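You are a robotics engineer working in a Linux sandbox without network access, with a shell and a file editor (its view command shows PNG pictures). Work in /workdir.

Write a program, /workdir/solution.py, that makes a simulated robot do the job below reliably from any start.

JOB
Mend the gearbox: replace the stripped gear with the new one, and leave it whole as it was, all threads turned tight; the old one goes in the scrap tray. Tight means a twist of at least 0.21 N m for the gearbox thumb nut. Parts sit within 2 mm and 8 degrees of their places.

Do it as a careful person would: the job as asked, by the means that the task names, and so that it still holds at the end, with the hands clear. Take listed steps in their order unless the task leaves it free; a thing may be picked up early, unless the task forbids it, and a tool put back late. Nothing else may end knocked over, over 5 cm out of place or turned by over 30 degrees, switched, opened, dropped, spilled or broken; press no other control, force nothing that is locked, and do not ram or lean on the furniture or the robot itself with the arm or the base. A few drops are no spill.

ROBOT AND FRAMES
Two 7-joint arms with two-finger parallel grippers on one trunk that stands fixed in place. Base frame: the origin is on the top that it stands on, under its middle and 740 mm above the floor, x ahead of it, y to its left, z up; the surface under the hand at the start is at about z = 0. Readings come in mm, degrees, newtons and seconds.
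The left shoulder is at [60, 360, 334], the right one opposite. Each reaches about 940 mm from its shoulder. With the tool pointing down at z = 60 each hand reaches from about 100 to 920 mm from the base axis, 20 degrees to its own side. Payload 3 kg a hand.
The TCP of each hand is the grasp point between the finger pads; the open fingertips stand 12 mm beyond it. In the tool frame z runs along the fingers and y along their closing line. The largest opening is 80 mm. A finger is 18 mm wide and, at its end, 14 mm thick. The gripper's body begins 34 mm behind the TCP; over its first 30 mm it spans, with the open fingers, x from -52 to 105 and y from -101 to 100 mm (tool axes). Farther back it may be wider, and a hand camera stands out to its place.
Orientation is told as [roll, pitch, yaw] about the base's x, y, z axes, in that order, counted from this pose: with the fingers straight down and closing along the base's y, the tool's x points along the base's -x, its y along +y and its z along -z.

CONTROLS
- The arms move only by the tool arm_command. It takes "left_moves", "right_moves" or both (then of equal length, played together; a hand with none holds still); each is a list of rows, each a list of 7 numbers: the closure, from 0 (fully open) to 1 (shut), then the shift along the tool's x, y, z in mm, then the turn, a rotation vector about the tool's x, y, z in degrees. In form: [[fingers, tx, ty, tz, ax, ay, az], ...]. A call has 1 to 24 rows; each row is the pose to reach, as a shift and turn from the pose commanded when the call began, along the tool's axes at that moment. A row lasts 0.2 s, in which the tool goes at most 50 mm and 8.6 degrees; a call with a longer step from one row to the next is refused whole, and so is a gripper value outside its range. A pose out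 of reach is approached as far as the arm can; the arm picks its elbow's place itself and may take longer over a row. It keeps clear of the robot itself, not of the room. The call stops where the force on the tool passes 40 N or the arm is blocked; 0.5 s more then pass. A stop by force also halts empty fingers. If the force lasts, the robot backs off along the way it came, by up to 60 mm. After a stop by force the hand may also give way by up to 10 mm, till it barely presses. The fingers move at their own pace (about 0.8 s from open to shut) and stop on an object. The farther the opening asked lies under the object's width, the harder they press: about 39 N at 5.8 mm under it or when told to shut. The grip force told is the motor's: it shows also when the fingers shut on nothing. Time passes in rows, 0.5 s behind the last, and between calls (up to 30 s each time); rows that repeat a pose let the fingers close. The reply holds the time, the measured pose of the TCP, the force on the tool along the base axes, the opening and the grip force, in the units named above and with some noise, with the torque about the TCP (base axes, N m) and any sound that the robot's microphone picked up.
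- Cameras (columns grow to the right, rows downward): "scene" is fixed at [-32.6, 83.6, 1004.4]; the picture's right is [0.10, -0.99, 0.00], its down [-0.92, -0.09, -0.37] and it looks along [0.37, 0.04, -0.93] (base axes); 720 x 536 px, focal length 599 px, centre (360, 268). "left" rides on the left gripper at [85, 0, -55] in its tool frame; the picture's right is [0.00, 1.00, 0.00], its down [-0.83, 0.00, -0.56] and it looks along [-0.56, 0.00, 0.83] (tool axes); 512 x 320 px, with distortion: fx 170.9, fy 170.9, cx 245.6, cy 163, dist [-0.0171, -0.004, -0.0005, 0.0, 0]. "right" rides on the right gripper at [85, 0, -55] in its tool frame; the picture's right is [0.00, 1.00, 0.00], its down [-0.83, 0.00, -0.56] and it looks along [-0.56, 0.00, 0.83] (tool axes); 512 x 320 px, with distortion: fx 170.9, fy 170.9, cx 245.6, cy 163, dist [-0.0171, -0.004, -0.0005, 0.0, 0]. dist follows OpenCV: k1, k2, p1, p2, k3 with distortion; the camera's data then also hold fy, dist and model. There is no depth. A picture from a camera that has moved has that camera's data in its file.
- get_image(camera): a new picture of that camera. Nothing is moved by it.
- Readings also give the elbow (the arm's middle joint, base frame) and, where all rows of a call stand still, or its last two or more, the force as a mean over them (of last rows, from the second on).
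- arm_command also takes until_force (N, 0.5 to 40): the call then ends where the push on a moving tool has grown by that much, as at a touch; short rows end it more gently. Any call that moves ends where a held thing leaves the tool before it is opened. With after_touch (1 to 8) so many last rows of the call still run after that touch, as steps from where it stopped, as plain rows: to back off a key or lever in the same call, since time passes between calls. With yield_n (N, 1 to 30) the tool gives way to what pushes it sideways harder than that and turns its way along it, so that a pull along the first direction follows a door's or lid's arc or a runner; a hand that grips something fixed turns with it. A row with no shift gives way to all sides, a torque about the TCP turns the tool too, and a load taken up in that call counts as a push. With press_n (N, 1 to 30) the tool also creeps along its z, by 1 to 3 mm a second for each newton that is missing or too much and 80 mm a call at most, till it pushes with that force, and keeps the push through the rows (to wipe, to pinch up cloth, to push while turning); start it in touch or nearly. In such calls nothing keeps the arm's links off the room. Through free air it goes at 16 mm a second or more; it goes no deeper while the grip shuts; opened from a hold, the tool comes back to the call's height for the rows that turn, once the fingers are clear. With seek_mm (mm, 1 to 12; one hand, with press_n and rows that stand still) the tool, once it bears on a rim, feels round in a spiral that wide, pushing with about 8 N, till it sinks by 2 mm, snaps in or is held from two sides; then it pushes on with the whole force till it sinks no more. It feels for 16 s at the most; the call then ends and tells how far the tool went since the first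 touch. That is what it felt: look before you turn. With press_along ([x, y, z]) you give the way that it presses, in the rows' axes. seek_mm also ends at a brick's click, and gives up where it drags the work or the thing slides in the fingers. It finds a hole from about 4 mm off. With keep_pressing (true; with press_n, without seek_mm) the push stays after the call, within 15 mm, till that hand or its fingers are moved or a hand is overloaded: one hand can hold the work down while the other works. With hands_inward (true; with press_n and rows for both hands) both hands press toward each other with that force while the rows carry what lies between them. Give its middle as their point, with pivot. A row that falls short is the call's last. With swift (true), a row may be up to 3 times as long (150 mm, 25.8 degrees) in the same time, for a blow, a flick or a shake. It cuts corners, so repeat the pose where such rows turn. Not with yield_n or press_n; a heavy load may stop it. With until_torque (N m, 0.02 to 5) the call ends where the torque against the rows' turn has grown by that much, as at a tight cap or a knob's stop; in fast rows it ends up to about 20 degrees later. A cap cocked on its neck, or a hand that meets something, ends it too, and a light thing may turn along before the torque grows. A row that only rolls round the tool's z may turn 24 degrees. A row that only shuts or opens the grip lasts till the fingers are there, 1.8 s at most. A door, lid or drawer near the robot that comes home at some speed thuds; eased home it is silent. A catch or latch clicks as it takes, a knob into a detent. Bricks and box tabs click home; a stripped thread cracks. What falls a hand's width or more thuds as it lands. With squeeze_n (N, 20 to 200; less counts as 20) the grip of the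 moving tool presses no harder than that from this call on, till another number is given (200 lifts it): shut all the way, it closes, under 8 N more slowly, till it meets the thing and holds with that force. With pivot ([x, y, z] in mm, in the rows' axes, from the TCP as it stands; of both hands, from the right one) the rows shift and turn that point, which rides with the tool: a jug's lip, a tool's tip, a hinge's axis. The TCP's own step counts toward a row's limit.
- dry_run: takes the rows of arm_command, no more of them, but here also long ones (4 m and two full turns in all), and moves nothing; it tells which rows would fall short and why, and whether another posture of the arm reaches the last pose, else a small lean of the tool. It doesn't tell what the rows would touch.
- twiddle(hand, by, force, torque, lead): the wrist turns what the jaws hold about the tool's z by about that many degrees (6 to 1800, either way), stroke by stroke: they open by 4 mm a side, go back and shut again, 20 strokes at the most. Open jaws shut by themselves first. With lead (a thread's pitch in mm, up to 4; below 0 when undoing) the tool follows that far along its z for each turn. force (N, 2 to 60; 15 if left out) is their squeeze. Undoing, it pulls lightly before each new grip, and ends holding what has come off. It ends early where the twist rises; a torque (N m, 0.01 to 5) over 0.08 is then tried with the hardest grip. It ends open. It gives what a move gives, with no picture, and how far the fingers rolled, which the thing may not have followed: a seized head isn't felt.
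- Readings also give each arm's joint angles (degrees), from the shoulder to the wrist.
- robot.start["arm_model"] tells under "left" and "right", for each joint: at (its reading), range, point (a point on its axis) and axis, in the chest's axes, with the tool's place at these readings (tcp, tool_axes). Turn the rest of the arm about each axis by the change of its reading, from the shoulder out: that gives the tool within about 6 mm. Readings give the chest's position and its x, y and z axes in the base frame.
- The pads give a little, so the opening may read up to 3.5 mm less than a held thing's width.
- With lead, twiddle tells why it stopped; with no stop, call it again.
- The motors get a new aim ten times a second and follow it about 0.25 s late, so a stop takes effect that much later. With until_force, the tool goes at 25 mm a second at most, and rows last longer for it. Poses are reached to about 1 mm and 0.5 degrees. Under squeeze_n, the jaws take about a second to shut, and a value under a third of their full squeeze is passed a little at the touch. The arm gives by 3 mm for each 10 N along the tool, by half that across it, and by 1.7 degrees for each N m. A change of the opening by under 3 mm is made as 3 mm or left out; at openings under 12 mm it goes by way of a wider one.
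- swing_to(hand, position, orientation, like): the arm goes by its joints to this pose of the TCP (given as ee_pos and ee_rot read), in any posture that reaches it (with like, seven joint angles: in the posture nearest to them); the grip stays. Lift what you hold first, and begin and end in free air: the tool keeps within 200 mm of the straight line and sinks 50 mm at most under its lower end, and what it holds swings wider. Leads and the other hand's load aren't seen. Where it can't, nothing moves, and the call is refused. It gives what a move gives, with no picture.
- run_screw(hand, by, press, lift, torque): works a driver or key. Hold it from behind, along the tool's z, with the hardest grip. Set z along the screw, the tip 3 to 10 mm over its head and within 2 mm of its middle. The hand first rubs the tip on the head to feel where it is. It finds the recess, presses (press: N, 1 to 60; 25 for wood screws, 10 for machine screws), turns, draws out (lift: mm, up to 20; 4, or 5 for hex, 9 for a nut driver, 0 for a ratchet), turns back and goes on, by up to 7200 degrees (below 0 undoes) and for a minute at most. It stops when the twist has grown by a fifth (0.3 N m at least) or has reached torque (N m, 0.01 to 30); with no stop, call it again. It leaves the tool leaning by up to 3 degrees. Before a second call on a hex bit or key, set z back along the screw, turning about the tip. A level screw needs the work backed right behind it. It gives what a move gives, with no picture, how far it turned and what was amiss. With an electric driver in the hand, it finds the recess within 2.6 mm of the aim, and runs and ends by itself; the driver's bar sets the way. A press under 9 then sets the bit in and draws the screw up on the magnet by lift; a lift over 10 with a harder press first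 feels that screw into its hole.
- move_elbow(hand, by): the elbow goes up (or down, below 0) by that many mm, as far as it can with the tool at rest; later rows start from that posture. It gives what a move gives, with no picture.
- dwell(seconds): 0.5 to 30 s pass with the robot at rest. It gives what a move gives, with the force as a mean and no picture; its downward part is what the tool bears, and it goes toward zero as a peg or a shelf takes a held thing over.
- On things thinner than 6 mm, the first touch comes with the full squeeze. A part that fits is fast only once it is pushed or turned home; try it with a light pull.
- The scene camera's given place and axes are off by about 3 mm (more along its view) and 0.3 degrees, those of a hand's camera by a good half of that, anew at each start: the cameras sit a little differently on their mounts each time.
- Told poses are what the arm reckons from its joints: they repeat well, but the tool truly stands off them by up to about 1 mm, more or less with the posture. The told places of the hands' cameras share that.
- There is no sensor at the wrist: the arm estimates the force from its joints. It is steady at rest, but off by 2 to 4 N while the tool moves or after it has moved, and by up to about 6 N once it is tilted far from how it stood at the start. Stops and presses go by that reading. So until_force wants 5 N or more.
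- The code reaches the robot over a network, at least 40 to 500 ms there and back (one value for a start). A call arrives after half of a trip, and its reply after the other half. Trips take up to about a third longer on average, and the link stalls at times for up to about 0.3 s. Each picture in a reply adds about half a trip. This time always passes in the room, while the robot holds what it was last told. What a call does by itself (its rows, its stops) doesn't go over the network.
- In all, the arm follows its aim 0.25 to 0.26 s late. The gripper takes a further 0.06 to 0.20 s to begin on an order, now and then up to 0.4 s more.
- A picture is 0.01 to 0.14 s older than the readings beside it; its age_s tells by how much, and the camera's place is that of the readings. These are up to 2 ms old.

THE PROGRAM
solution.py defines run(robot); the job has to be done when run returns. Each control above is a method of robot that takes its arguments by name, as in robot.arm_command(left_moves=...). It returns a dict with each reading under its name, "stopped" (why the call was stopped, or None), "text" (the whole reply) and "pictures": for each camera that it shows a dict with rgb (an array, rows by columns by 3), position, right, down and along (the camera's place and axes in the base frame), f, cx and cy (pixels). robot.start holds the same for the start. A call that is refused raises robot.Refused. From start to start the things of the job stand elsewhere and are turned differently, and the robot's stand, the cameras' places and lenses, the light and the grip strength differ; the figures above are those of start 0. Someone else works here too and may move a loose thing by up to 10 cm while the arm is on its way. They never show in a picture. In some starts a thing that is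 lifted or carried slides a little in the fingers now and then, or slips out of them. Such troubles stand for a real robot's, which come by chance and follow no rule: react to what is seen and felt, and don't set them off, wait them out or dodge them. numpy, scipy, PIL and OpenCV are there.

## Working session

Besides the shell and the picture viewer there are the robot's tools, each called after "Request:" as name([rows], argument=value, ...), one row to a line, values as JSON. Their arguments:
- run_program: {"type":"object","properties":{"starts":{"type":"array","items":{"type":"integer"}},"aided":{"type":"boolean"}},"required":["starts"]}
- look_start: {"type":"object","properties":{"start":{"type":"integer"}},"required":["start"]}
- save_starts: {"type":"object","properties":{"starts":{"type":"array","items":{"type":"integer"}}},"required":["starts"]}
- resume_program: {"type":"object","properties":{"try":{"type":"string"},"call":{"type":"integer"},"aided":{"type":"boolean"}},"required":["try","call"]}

Start 0 reads:
t: 0.0
left_ee_pos: [534.9, 394.0, 335.5]
left_ee_rot: [0.1, 0.0, 0.1]
left_contact_force: [0.0, 0.0, 0.0]
left_ft_torque: [0.0, 0.0, 0.0]
left_gripper_width: 80.0
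left_grasp_force: 0.0
left_joint angles: [-4.2, -12.3, 0.1, 131.9, 0.0, 60.3, -4.0]
left_elbow: [73.0, 361.0, 659.9]
right_ee_pos: [483.5, -43.6, 259.2]
right_ee_rot: [0.0, 0.0, 0.0]
right_contact_force: [0.0, 0.0, 0.0]
right_ft_torque: [0.0, 0.0, 0.0]
right_gripper_width: 80.0
right_grasp_force: 0.1
right_joint angles: [32.0, 1.7, 4.8, 127.9, -0.2, 50.4, 36.9]
right_elbow: [134.0, -305.7, 647.0]
chest position: [-0.0, 0.2, 334.0]
chest axes: [[1.0, 0.0, 0.0], [0.0, 1.0, 0.0], [0.0, 0.0, 1.0]]
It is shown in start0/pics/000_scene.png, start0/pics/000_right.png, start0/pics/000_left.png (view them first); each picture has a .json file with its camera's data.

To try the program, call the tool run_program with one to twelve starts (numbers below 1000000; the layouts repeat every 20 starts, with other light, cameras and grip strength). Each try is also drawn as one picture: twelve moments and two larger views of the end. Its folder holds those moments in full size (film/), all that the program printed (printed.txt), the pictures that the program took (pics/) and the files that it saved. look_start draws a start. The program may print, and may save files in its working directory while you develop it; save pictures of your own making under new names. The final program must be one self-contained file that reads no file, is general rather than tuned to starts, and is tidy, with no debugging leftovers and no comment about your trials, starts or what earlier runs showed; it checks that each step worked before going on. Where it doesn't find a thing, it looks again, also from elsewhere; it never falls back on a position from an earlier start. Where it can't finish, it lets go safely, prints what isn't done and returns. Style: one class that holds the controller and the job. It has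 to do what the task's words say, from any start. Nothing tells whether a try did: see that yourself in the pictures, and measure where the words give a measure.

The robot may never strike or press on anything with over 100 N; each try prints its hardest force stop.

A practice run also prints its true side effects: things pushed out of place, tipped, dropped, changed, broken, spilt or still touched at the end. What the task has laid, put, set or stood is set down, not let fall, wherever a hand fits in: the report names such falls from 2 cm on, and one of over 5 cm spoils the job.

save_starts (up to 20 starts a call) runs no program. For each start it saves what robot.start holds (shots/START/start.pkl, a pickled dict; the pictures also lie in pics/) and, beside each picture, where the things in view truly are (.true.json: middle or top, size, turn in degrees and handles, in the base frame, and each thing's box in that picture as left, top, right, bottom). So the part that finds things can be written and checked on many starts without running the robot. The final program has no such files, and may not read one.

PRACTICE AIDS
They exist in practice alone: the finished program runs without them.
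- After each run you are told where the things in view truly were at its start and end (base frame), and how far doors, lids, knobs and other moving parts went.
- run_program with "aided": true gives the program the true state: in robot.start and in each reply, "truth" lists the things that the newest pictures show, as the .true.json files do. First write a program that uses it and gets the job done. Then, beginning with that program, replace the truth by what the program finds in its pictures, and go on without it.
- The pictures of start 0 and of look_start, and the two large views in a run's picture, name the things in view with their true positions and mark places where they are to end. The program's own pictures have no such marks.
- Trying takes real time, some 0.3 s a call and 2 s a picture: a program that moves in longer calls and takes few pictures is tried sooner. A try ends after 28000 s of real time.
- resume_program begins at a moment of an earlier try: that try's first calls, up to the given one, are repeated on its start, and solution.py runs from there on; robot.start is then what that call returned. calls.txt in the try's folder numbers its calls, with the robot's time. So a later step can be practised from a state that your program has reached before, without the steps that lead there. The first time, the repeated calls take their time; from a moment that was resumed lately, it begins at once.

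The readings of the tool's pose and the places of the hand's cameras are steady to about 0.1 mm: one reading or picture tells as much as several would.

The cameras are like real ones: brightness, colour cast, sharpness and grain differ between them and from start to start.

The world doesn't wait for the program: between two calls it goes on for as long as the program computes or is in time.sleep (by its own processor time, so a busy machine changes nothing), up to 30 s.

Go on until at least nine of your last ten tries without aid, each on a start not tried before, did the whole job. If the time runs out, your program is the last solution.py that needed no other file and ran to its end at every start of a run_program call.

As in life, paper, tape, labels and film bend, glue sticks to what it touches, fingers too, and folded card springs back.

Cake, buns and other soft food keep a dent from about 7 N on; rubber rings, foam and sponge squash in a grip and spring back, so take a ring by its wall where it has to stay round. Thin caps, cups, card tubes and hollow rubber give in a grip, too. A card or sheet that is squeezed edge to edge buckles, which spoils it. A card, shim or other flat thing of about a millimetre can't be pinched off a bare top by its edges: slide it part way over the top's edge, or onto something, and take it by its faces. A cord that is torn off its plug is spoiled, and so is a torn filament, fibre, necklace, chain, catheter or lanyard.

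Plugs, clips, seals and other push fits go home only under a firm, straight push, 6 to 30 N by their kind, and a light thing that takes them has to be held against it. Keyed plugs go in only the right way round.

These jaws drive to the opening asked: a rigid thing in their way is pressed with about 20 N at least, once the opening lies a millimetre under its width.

```bash
cd /workdir; ls -laR . | head -50; cat start0/pics/*.json; nproc; python3 --version
```

```text
.:
total 16
drwxr-xr-x  4 agent agent 4096 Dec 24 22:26 .
drwxr-xr-x 22 root  root  4096 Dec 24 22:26 ..
drwxr-xr-x  2 agent agent 4096 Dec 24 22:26 pics
drwxr-xr-x  3 agent agent 4096 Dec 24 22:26 start0

./pics:
total 8
drwxr-xr-x 2 agent agent 4096 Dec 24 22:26 .
drwxr-xr-x 4 agent agent 4096 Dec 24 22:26 ..

./start0:
total 12
drwxr-xr-x 3 agent agent 4096 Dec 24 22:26 .
drwxr-xr-x 4 agent agent 4096 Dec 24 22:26 ..
drwxr-xr-x 2 agent agent 4096 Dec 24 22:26 pics

./start0/pics:
total 1092
drwxr-xr-x 2 agent agent   4096 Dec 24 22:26 .
drwxr-xr-x 3 agent agent   4096 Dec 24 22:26 ..
-rw-r--r-- 1 agent agent    268 Jan  1  1970 000_left.json
-rw-r--r-- 1 agent agent 242131 Jan  1  1970 000_left.png
-rw-r--r-- 1 agent agent    270 Jan  1  1970 000_right.json
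-rw-r--r-- 1 agent agent 245204 Jan  1  1970 000_right.png
-rw-r--r-- 1 agent agent    195 Jan  1  1970 000_scene.json
-rw-r--r-- 1 agent agent 604485 Jan  1  1970 000_scene.png
{"position": [449.7, 393.5, 390.6], "right": [-0.0005, 1.0, 0.0001], "down": [0.8262, 0.0004, 0.5634], "along": [0.5634, 0.0003, -0.8262], "f": 170.9, "cx": 245.6, "cy": 163.0, "fy": 170.9, "dist": [-0.0171, -0.004, -0.0005, 0.0, 0], "model": "radial", "age_s": 0.024}{"position": [399.3, -42.4, 314.8], "right": [0.0018, 1.0, -0.0004], "down": [0.8266, -0.0013, 0.5628], "along": [0.5628, -0.0015, -0.8266], "f": 170.9, "cx": 245.6, "cy": 163.0, "fy": 170.9, "dist": [-0.0171, -0.004, -0.0005, 0.0, 0], "model": "radial", "age_s": 0.031}{"position": [-32.6, 83.6, 1004.4], "right": [0.1011, -0.9949, 0.0], "down": [-0.9225, -0.0937, -0.3745], "along": [0.3725, 0.0379, -0.9272], "f": 599.1, "cx": 360.0, "cy": 268.0, "age_s": 0.075}2
Python 3.13.15
```

View /workdir/start0/pics/000_scene.png

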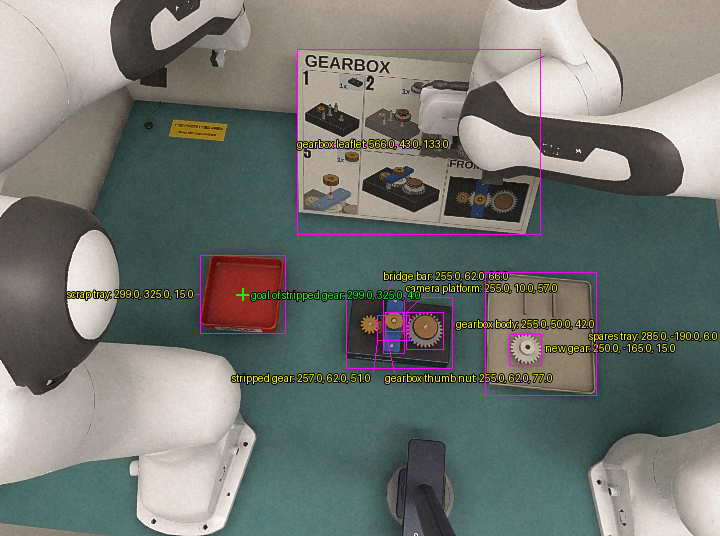

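View /workdir/start0/pics/000_right.png

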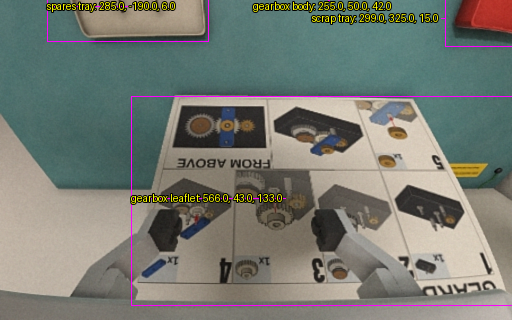

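View /workdir/start0/pics/000_left.png

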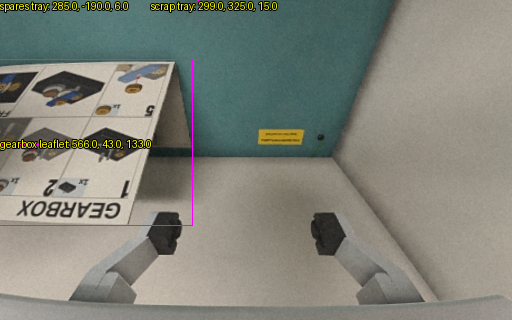

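Request:
save_starts(starts=[0,1,2,3,4,5,6,7,8,9,10,11,12,13,14,15,16,17,18,19])

```text
shots/0: start.pkl, pics/000_scene.true.json, pics/000_right.true.json, pics/000_left.true.json
shots/1: start.pkl, pics/000_scene.true.json, pics/000_right.true.json, pics/000_left.true.json
shots/2: start.pkl, pics/000_scene.true.json, pics/000_right.true.json, pics/000_left.true.json
shots/3: start.pkl, pics/000_scene.true.json, pics/000_right.true.json, pics/000_left.true.json
shots/4: start.pkl, pics/000_scene.true.json, pics/000_right.true.json, pics/000_left.true.json
shots/5: start.pkl, pics/000_scene.true.json, pics/000_right.true.json, pics/000_left.true.json
shots/6: start.pkl, pics/000_scene.true.json, pics/000_right.true.json, pics/000_left.true.json
shots/7: start.pkl, pics/000_scene.true.json, pics/000_right.true.json, pics/000_left.true.json
shots/8: start.pkl, pics/000_scene.true.json, pics/000_right.true.json, pics/000_left.true.json
shots/9: start.pkl, pics/000_scene.true.json, pics/000_right.true.json, pics/000_left.true.json
shots/10: start.pkl, pics/000_scene.true.json, pics/000_right.true.json, pics/000_left.true.json
shots/11: start.pkl, pics/000_scene.true.json, pics/000_right.true.json, pics/000_left.true.json
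shots/12: start.pkl, pics/000_scene.true.json, pics/000_right.true.json, pics/000_left.true.json
shots/13: start.pkl, pics/000_scene.true.json, pics/000_right.true.json, pics/000_left.true.json
shots/14: start.pkl, pics/000_scene.true.json, pics/000_right.true.json, pics/000_left.true.json
shots/15: start.pkl, pics/000_scene.true.json, pics/000_right.true.json, pics/000_left.true.json
shots/16: start.pkl, pics/000_scene.true.json, pics/000_right.true.json, pics/000_left.true.json
shots/17: start.pkl, pics/000_scene.true.json, pics/000_right.true.json, pics/000_left.true.json
shots/18: start.pkl, pics/000_scene.true.json, pics/000_right.true.json, pics/000_left.true.json
shots/19: start.pkl, pics/000_scene.true.json, pics/000_right.true.json, pics/000_left.true.json
```

```bash
cd /workdir; ls -R shots/0; cat shots/0/pics/000_scene.true.json; python3 -c "
import pickle
d=pickle.load(open('shots/0/start.pkl','rb'))
for k,v in d.items():
    if k=='pictures':
        for c,p in v.items(): print(c,{a:(b if a!='rgb' else b.shape) for a,b in p.items()})
    else: print(k,':',v)
"
```

```text
shots/0:
pics
start.pkl

shots/0/pics:
000_left.json
000_left.png
000_left.true.json
000_right.json
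000_right.png
000_right.true.json
000_scene.json
000_scene.png
000_scene.true.json
{"time_s": 0.0, "things": [{"name": "gearbox body", "centre": [255.0, 50.0, 42.0], "size": [170.0, 100.0, 83.0], "yaw": -90.0, "tilt": 0, "foot_top_z": [0.0, 84.0], "box": [346, 297, 452, 368]}, {"name": "camera platform", "centre": [255.0, 10.0, 57.0], "size": [59.0, 59.0, 34.0], "yaw": -90.0, "tilt": 0, "foot_top_z": [40.0, 74.0], "box": [406, 312, 443, 349]}, {"name": "new gear", "centre": [250.0, -165.0, 15.0], "size": [52.0, 52.0, 22.0], "yaw": -90.0, "tilt": 0, "foot_top_z": [4.0, 26.0], "box": [509, 334, 541, 365]}, {"name": "bridge bar", "centre": [255.0, 62.0, 66.0], "size": [26.0, 94.0, 8.0], "yaw": -90.0, "tilt": 0, "foot_top_z": [62.0, 70.0], "box": [383, 295, 404, 353]}, {"name": "gearbox thumb nut", "centre": [255.0, 62.0, 77.0], "size": [28.0, 28.0, 14.0], "yaw": -90.0, "tilt": 0, "foot_top_z": [70.0, 84.0], "box": [385, 312, 403, 331]}, {"name": "stripped gear", "centre": [257.0, 62.0, 51.0], "size": [52.0, 49.0, 22.0], "yaw": -90.0, "tilt": 0, "foot_top_z": [40.0, 62.0], "box": [377, 315, 409, 340]}, {"name": "pan scrap", "top": [299.0, 325.0, 4.0], "size": [124.0, 124.0], "yaw": -88.0}, {"name": "gearbox leaflet", "centre": [566.0, 43.0, 133.0], "size": [420.0, 193.0, 265.0], "yaw": -90.0, "tilt": 0, "foot_top_z": [0.0, 265.0], "box": [297, 49, 540, 234]}, {"name": "spares tray", "centre": [285.0, -190.0, 6.0], "size": [180.0, 200.0, 12.0], "yaw": -90.0, "tilt": 0, "foot_top_z": [0.0, 12.0], "box": [485, 272, 596, 395]}, {"name": "scrap tray", "centre": [299.0, 325.0, 15.0], "size": [130.0, 130.0, 30.0], "yaw": -88.0, "tilt": 0, "foot_top_z": [0.0, 30.0], "box": [200, 255, 285, 333]}]}stopped : None
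text : t: 0.0
left_ee_pos: [534.9, 394.0, 335.5]
left_ee_rot: [0.1, 0.0, 0.1]
left_contact_force: [0.0, 0.0, 0.0]
left_ft_torque: [0.0, 0.0, 0.0]
left_gripper_width: 80.0
left_grasp_force: 0.0
left_joint angles: [-4.2, -12.3, 0.1, 131.9, 0.0, 60.3, -4.0]
left_elbow: [73.0, 361.0, 659.9]
right_ee_pos: [483.5, -43.6, 259.2]
right_ee_rot: [0.0, 0.0, 0.0]
right_contact_force: [0.0, 0.0, 0.0]
right_ft_torque: [0.0, 0.0, 0.0]
right_gripper_width: 80.0
right_grasp_force: 0.1
right_joint angles: [32.0, 1.7, 4.8, 127.9, -0.2, 50.4, 36.9]
right_elbow: [134.0, -305.7, 647.0]
chest position: [-0.0, 0.2, 334.0]
chest axes: [[1.0, 0.0, 0.0], [0.0, 1.0, 0.0], [0.0, 0.0, 1.0]]
t : 0.0
left_ee_pos : [534.9, 394.0, 335.5]
left_ee_rot : [0.1, 0.0, 0.1]
left_contact_force : [0.0, 0.0, 0.0]
left_ft_torque : [0.0, 0.0, 0.0]
left_gripper_width : 80.0
left_grasp_force : 0.0
left_joint angles : [-4.2, -12.3, 0.1, 131.9, 0.0, 60.3, -4.0]
left_elbow : [73.0, 361.0, 659.9]
right_ee_pos : [483.5, -43.6, 259.2]
right_ee_rot : [0.0, 0.0, 0.0]
right_contact_force : [0.0, 0.0, 0.0]
right_ft_torque : [0.0, 0.0, 0.0]
right_gripper_width : 80.0
right_grasp_force : 0.1
right_joint angles : [32.0, 1.7, 4.8, 127.9, -0.2, 50.4, 36.9]
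right_elbow : [134.0, -305.7, 647.0]
chest position : [-0.0, 0.2, 334.0]
chest axes : [[1.0, 0.0, 0.0], [0.0, 1.0, 0.0], [0.0, 0.0, 1.0]]
scene {'position': array([ -32.6,   83.6, 1004.4]), 'right': array([ 0.1011, -0.9949,  0.    ]), 'down': array([-0.9225, -0.0937, -0.3745]), 'along': array([ 0.3725,  0.0379, -0.9272]), 'f': 599.1, 'cx': 360.0, 'cy': 268.0, 'age_s': 0.075, 'rgb': (536, 720, 3)}
right {'position': array([399.3, -42.4, 314.8]), 'right': array([ 1.8e-03,  1.0e+00, -4.0e-04]), 'down': array([ 0.8266, -0.0013,  0.5628]), 'along': array([ 0.5628, -0.0015, -0.8266]), 'f': 170.9, 'cx': 245.6, 'cy': 163.0, 'fy': 170.9, 'dist': array([-0.0171, -0.004 , -0.0005,  0.    ,  0.    ]), 'model': 'radial', 'age_s': 0.031, 'rgb': (320, 512, 3)}
left {'position': array([449.7, 393.5, 390.6]), 'right': array([-5.e-04,  1.e+00,  1.e-04]), 'down': array([8.262e-01, 4.000e-04, 5.634e-01]), 'along': array([ 5.634e-01,  3.000e-04, -8.262e-01]), 'f': 170.9, 'cx': 245.6, 'cy': 163.0, 'fy': 170.9, 'dist': array([-0.0171, -0.004 , -0.0005,  0.    ,  0.    ]), 'model': 'radial', 'age_s': 0.024, 'rgb': (320, 512, 3)}
arm_model : {'left': {'at': [-4.17, -12.32, 0.07, 131.93, -0.04, 60.34, -3.96], 'range': [[-164.0, 164.0], [-99.0, 99.0], [-164.0, 164.0], [6.0, 174.0], [-164.0, 164.0], [-33.0, 179.0], [-209.0, 119.0]], 'point': [[60.0, 360.0, 0.0], [60.0, 360.0, 0.0], [-7.3, 355.1, 308.8], [73.1, 360.9, 326.4], [446.8, 387.7, 208.4], [446.8, 387.7, 208.4], [534.6, 394.1, 101.5]], 'axis': [[0.0, 0.0, -1.0], [-0.0728, 0.9974, 0.0], [0.2129, 0.0155, -0.977], [-0.0715, 0.9974, 0.0003], [-0.8672, -0.0623, 0.494], [-0.0712, 0.9975, 0.0009], [-0.0008, -0.001, 1.0]], 'slides': [False, False, False, False, False, False, False], 'tcp': [534.7, 394.1, 1.5], 'tool_axes': [[-1.0, -0.0022, -0.0008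], [-0.0022, 1.0, 0.001], [0.0008, 0.001, -1.0]]}, 'right': {'at': [31.98, 1.75, 4.81, 127.86, -0.19, 50.38, 36.92], 'range': [[-164.0, 164.0], [-99.0, 99.0], [-164.0, 164.0], [6.0, 174.0], [-164.0, 164.0], [-33.0, 179.0], [-209.0, 119.0]], 'point': [[60.0, -360.0, 0.0], [60.0, -360.0, 0.0], [68.2, -354.9, 315.9], [134.2, -305.5, 313.4], [413.0, -96.4, 132.2], [413.0, -96.4, 132.2], [483.4, -43.6, 25.2]], 'axis': [[0.0, 0.0, 1.0], [-0.5297, 0.8482, 0.0], [0.0259, 0.0162, 0.9995], [-0.5989, 0.8008, 0.0026], [0.616, 0.4627, -0.6375], [-0.6005, 0.7996, 0.0001], [0.0002, 0.0003, -1.0]], 'slides': [False, False, False, False, False, False, False], 'tcp': [483.4, -43.5, -74.8], 'tool_axes': [[-1.0, 0.0001, -0.0002], [0.0001, 1.0, 0.0003], [0.0002, 0.0003, -1.0]]}}
```

```bash
cd /workdir; python3 -c "
from PIL import Image, ImageDraw
for b in range(4):
    im=Image.new('RGB',(720*3,536*2))
    for i in range(5):
        s=b*5+i
        a=Image.open(f'shots/{s}/pics/000_scene.png').convert('RGB')
        ImageDraw.Draw(a).text((5,5),str(s),fill='red')
        im.paste(a,((i%3)*720,(i//3)*536))
    im.save(f'pics/m{b}.png')
"
```

```text
(no output)
```

View /workdir/pics/m0.png

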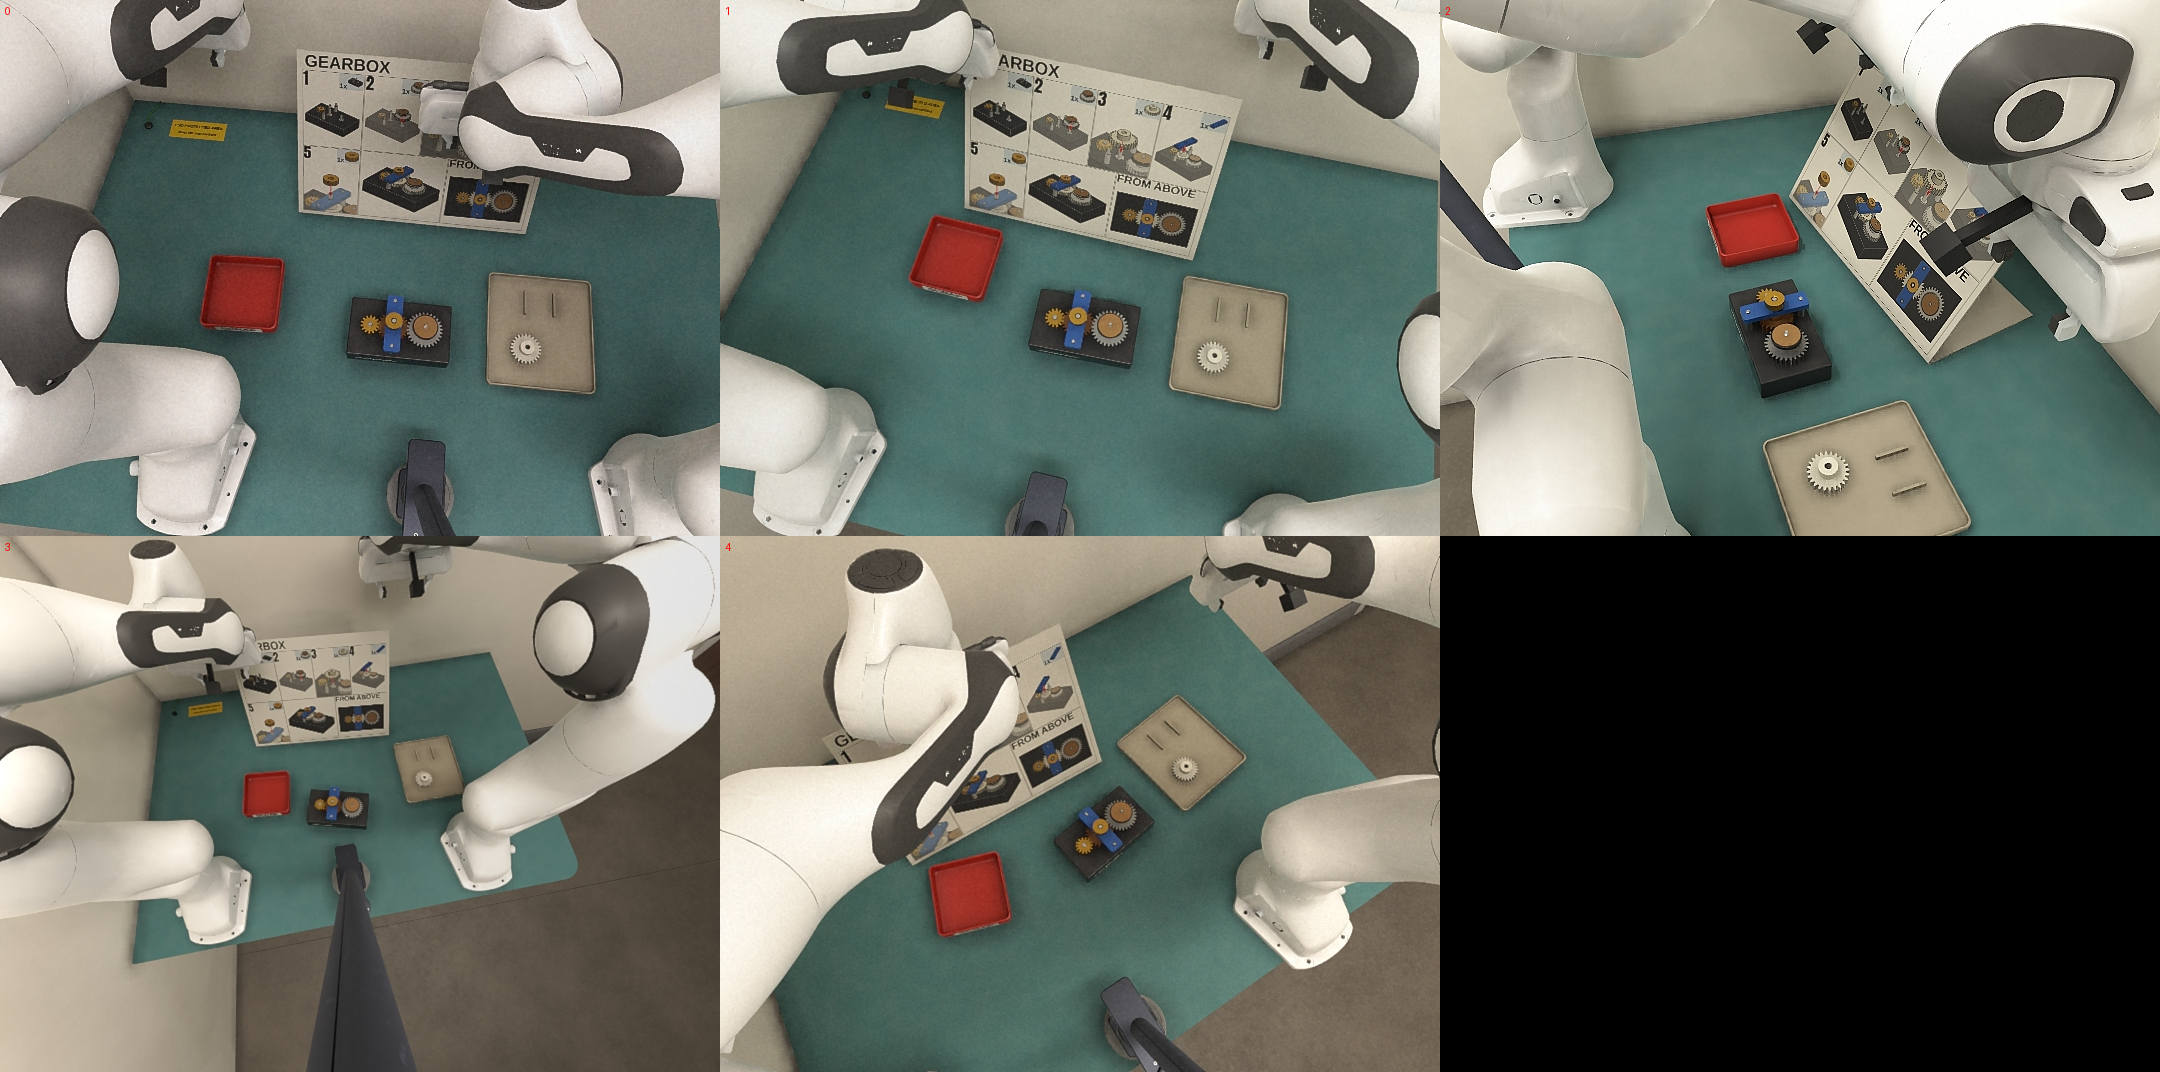

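```bash
cd /workdir; python3 -c "
import json,pickle
for s in range(20):
    d=json.load(open(f'shots/{s}/pics/000_scene.true.json'))
    p=pickle.load(open(f'shots/{s}/start.pkl','rb'))
    print(s,'L',p['left_ee_pos'],p['left_ee_rot'],'R',p['right_ee_pos'],p['right_ee_rot'],'chest',p['chest position'], 'cam',p['pictures']['scene']['position'],p['pictures']['scene']['f'])
    print('   ',' | '.join(t['name'].replace('gearbox ','')+' '+','.join(str(int(x)) for x in t.get('centre',t.get('top')))+' y'+str(int(t['yaw'])) for t in d['things'] if t['name']!='pan scrap'))
"
```

```text
0 L [534.9, 394.0, 335.5] [0.1, 0.0, 0.1] R [483.5, -43.6, 259.2] [0.0, 0.0, 0.0] chest [-0.0, 0.2, 334.0] cam [ -32.6   83.6 1004.4] 599.1
    body 255,50,42 y-90 | camera platform 255,10,57 y-90 | new gear 250,-165,15 y-90 | bridge bar 255,62,66 y-90 | thumb nut 255,62,77 y-90 | stripped gear 257,62,51 y-90 | leaflet 566,43,133 y-90 | spares tray 285,-190,6 y-90 | scrap tray 299,325,15 y-88
1 L [564.2, 287.8, 272.2] [0.0, 0.1, -0.1] R [646.3, -210.2, 352.4] [0.0, 0.0, 0.0] chest [-0.0, 0.1, 333.7] cam [ 40.  -43.9 991.3] 605.6
    body 312,3,42 y-88 | camera platform 314,-37,57 y-88 | new gear 314,-212,15 y-88 | bridge bar 312,15,66 y-88 | thumb nut 312,15,77 y-88 | stripped gear 313,15,51 y-88 | leaflet 580,55,133 y-91 | scrap tray 386,247,15 y-91
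2 L [484.9, 16.3, 331.8] [0.0, 0.0, 0.0] R [448.7, -375.2, 350.1] [-0.3, 0.1, 0.1] chest [-0.0, 0.0, 334.1] cam [ 139.2 -678.1  748. ] 664.2
    body 305,-100,42 y-90 | camera platform 305,-140,57 y-90 | new gear 300,-315,15 y-90 | bridge bar 305,-88,66 y-90 | thumb nut 305,-88,77 y-90 | stripped gear 307,-88,51 y-90 | leaflet 552,19,133 y-81 | spares tray 335,-340,6 y-90 | scrap tray 333,135,15 y-91
3 L [493.2, 214.0, 274.4] [0.0, -0.2, 0.2] R [588.1, -235.9, 360.5] [0.0, 0.0, 0.0] chest [0.1, -0.1, 334.0] cam [-106.2  -10.   886.3] 320.7
    body 200,1,42 y-105 | camera platform 189,-37,57 y-105 | new gear 250,-265,15 y-90 | bridge bar 203,13,66 y-105 | thumb nut 203,13,77 y-105 | stripped gear 204,12,51 y-105 | leaflet 538,5,133 y-95 | scrap tray 286,199,15 y-96
4 L [484.5, 13.7, 328.0] [0.0, 0.0, 0.0] R [462.1, -487.6, 313.9] [0.0, 0.0, 0.0] chest [-0.0, -0.1, 334.2] cam [ 58.2  66.1 999.9] 540.3
    body 310,-142,42 y-81 | camera platform 316,-182,57 y-81 | new gear 339,-355,15 y-81 | bridge bar 308,-131,66 y-81 | thumb nut 308,-131,77 y-81 | stripped gear 310,-130,51 y-81 | leaflet 545,-18,133 y-91 | spares tray 377,-375,6 y-81 | scrap tray 344,127,15 y-108
5 L [511.3, 227.7, 284.0] [0.0, 0.0, 0.0] R [610.7, -255.9, 310.0] [0.0, 0.0, 0.0] chest [0.1, -0.1, 333.9] cam [  -5.1 -640.3  621.5] 736.3
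    body 305,0,42 y-90 | camera platform 305,-40,57 y-90 | new gear 300,-215,15 y-90 | bridge bar 305,12,66 y-90 | thumb nut 305,12,77 y-90 | stripped gear 307,12,51 y-90 | leaflet 575,66,133 y-82 | scrap tray 365,228,15 y-90 | spares tray 335,-240,6 y-90
6 L [541.9, 111.5, 279.9] [0.0, 0.0, 0.0] R [471.6, -301.2, 285.3] [0.0, 0.1, 0.0] chest [0.1, -0.1, 333.9] cam [ 39.6 134.2 958.1] 558.2
    body 255,-50,42 y-90 | camera platform 255,-90,57 y-90 | new gear 250,-265,15 y-90 | bridge bar 255,-38,66 y-90 | thumb nut 255,-38,77 y-90 | stripped gear 257,-38,51 y-90 | leaflet 545,66,133 y-87 | spares tray 285,-290,6 y-90 | scrap tray 318,212,15 y-77
7 L [522.3, 200.7, 299.8] [0.0, 0.0, 0.0] R [577.8, -222.3, 287.9] [0.2, -0.3, 0.1] chest [-0.0, 0.0, 333.9] cam [-95.8  25.7 899.2] 271.5
    body 305,0,42 y-90 | camera platform 305,-40,57 y-90 | new gear 300,-215,15 y-90 | bridge bar 305,12,66 y-90 | thumb nut 305,12,77 y-90 | stripped gear 307,12,51 y-90 | leaflet 587,-70,133 y-95 | scrap tray 363,246,15 y-61 | spares tray 335,-240,6 y-90
8 L [514.7, 431.3, 312.1] [0.0, 0.1, 0.0] R [565.5, -128.5, 251.3] [0.0, 0.1, -0.1] chest [0.1, 0.1, 333.8] cam [  95.1 -553.5  690.5] 736.3
    body 253,83,42 y-107 | camera platform 241,45,57 y-107 | new gear 300,-165,15 y-90 | bridge bar 256,95,66 y-107 | thumb nut 256,95,77 y-107 | stripped gear 258,94,51 y-107 | leaflet 630,97,133 y-91 | spares tray 335,-190,6 y-90 | scrap tray 375,280,15 y-93
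9 L [447.5, 457.1, 344.9] [0.0, 0.0, 0.0] R [555.1, -72.2, 352.1] [0.0, 0.0, 0.0] chest [-0.2, 0.1, 334.0] cam [-198.4 -313.1  785.7] 649.3
    body 192,80,42 y-113 | camera platform 176,43,57 y-113 | new gear 250,-165,15 y-90 | bridge bar 196,91,66 y-113 | thumb nut 196,91,77 y-113 | stripped gear 198,91,51 y-113 | leaflet 566,53,133 y-89 | scrap tray 335,312,15 y-90
10 L [588.6, 228.4, 290.0] [0.0, 0.0, 0.0] R [626.5, -236.5, 339.8] [0.0, 0.0, 0.0] chest [-0.0, -0.1, 334.0] cam [ 10.4  81.1 998.9] 580.4
    body 305,0,42 y-90 | camera platform 305,-40,57 y-90 | new gear 300,-215,15 y-90 | bridge bar 305,12,66 y-90 | thumb nut 305,12,77 y-90 | stripped gear 307,12,51 y-90 | leaflet 585,-81,133 y-96 | scrap tray 387,247,15 y-110 | spares tray 335,-240,6 y-90
11 L [444.9, 503.6, 335.3] [0.0, 0.0, 0.1] R [578.2, 39.8, 271.6] [0.0, 0.0, 0.0] chest [-0.1, 0.2, 334.0] cam [ -71.5 -270.7  807.8] 579.8
    body 231,140,42 y-105 | camera platform 221,101,57 y-105 | new gear 300,-115,15 y-90 | bridge bar 234,151,66 y-105 | thumb nut 234,151,77 y-105 | stripped gear 236,151,51 y-105 | leaflet 589,71,133 y-100 | scrap tray 367,333,15 y-96 | spares tray 335,-140,6 y-90
12 L [550.7, 101.4, 294.4] [0.0, 0.0, 0.0] R [535.3, -382.3, 300.9] [0.0, 0.0, 0.1] chest [-0.1, 0.1, 334.0] cam [ -89.7 -810.2  345.2] 667.9
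    body 305,-50,42 y-90 | camera platform 305,-90,57 y-90 | new gear 300,-265,15 y-90 | bridge bar 305,-38,66 y-90 | thumb nut 305,-38,77 y-90 | stripped gear 307,-38,51 y-90 | leaflet 603,-165,133 y-97 | spares tray 335,-290,6 y-90 | scrap tray 339,213,15 y-81
13 L [632.0, 108.7, 287.5] [0.0, 0.0, 0.0] R [476.7, -388.4, 309.2] [0.0, -0.1, 0.1] chest [0.1, 0.1, 334.1] cam [ 156.9 -730.4  684.4] 651.8
    body 284,-69,42 y-137 | camera platform 255,-96,57 y-137 | new gear 343,-334,15 y-85 | bridge bar 292,-60,66 y-137 | thumb nut 292,-60,77 y-137 | stripped gear 294,-61,51 y-137 | leaflet 620,-110,133 y-89 | spares tray 380,-356,6 y-85 | scrap tray 391,138,15 y-64
14 L [616.4, 302.8, 252.2] [0.0, -0.1, 0.0] R [534.9, -165.1, 338.1] [0.0, 0.1, 0.0] chest [0.0, -0.1, 333.8] cam [ 17.1 -13.6 959.3] 583.6
    body 305,0,42 y-90 | camera platform 305,-40,57 y-90 | new gear 300,-215,15 y-90 | bridge bar 305,12,66 y-90 | thumb nut 305,12,77 y-90 | stripped gear 307,12,51 y-90 | leaflet 610,-20,133 y-88 | scrap tray 375,244,15 y-125 | spares tray 335,-240,6 y-90
15 L [592.6, 305.9, 271.2] [0.0, 0.0, 0.0] R [508.4, -221.2, 327.2] [0.0, 0.0, 0.1] chest [-0.1, -0.0, 334.0] cam [ 92.7  67.5 989.7] 735.2
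    body 309,1,42 y-89 | camera platform 310,-39,57 y-89 | new gear 307,-214,15 y-89 | bridge bar 309,13,66 y-89 | thumb nut 309,13,77 y-89 | stripped gear 311,13,51 y-89 | scrap tray 414,235,15 y-56 | leaflet 620,2,133 y-91 | spares tray 342,-238,6 y-89
16 L [415.2, 441.9, 361.0] [-0.2, 0.1, 0.0] R [541.6, -14.5, 354.2] [0.0, 0.0, 0.0] chest [0.1, -0.1, 334.1] cam [ 197.2 -516.1  634.3] 563.3
    body 305,100,42 y-90 | camera platform 305,60,57 y-90 | new gear 300,-115,15 y-90 | bridge bar 305,112,66 y-90 | thumb nut 305,112,77 y-90 | stripped gear 307,112,51 y-90 | leaflet 577,55,133 y-85 | scrap tray 339,365,15 y-92 | spares tray 335,-140,6 y-90
17 L [593.2, 259.6, 279.3] [0.0, 0.0, 0.0] R [533.3, -211.0, 355.0] [-0.1, 0.2, 0.0] chest [0.1, -0.1, 334.0] cam [ -36.4 -292.6  850.2] 736.3
    body 309,16,42 y-118 | camera platform 290,-19,57 y-118 | new gear 320,-243,15 y-90 | bridge bar 314,27,66 y-118 | thumb nut 314,27,77 y-118 | stripped gear 316,26,51 y-118 | leaflet 615,3,133 y-90 | scrap tray 371,270,15 y-80 | spares tray 355,-268,6 y-90
18 L [469.8, 267.3, 345.3] [0.0, 0.0, -0.1] R [626.7, -256.5, 293.0] [0.0, 0.0, 0.0] chest [0.0, 0.1, 334.0] cam [-159.7 -397.8  834.2] 736.3
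    body 233,29,42 y-113 | camera platform 218,-8,57 y-113 | new gear 300,-215,15 y-90 | bridge bar 238,40,66 y-113 | thumb nut 238,40,77 y-113 | stripped gear 239,39,51 y-113 | leaflet 606,11,133 y-93 | scrap tray 348,245,15 y-112 | spares tray 335,-240,6 y-90
19 L [464.2, 352.0, 307.1] [0.0, 0.0, 0.0] R [600.9, -193.5, 283.4] [0.0, 0.0, 0.0] chest [0.0, 0.1, 334.0] cam [ 58.1 -98.8 973.9] 670.0
    body 310,56,42 y-89 | camera platform 310,16,57 y-89 | new gear 308,-159,15 y-89 | bridge bar 309,68,66 y-89 | thumb nut 309,68,77 y-89 | stripped gear 311,68,51 y-89 | leaflet 619,35,133 y-92 | scrap tray 407,304,15 y-84 | spares tray 343,-183,6 y-89
```

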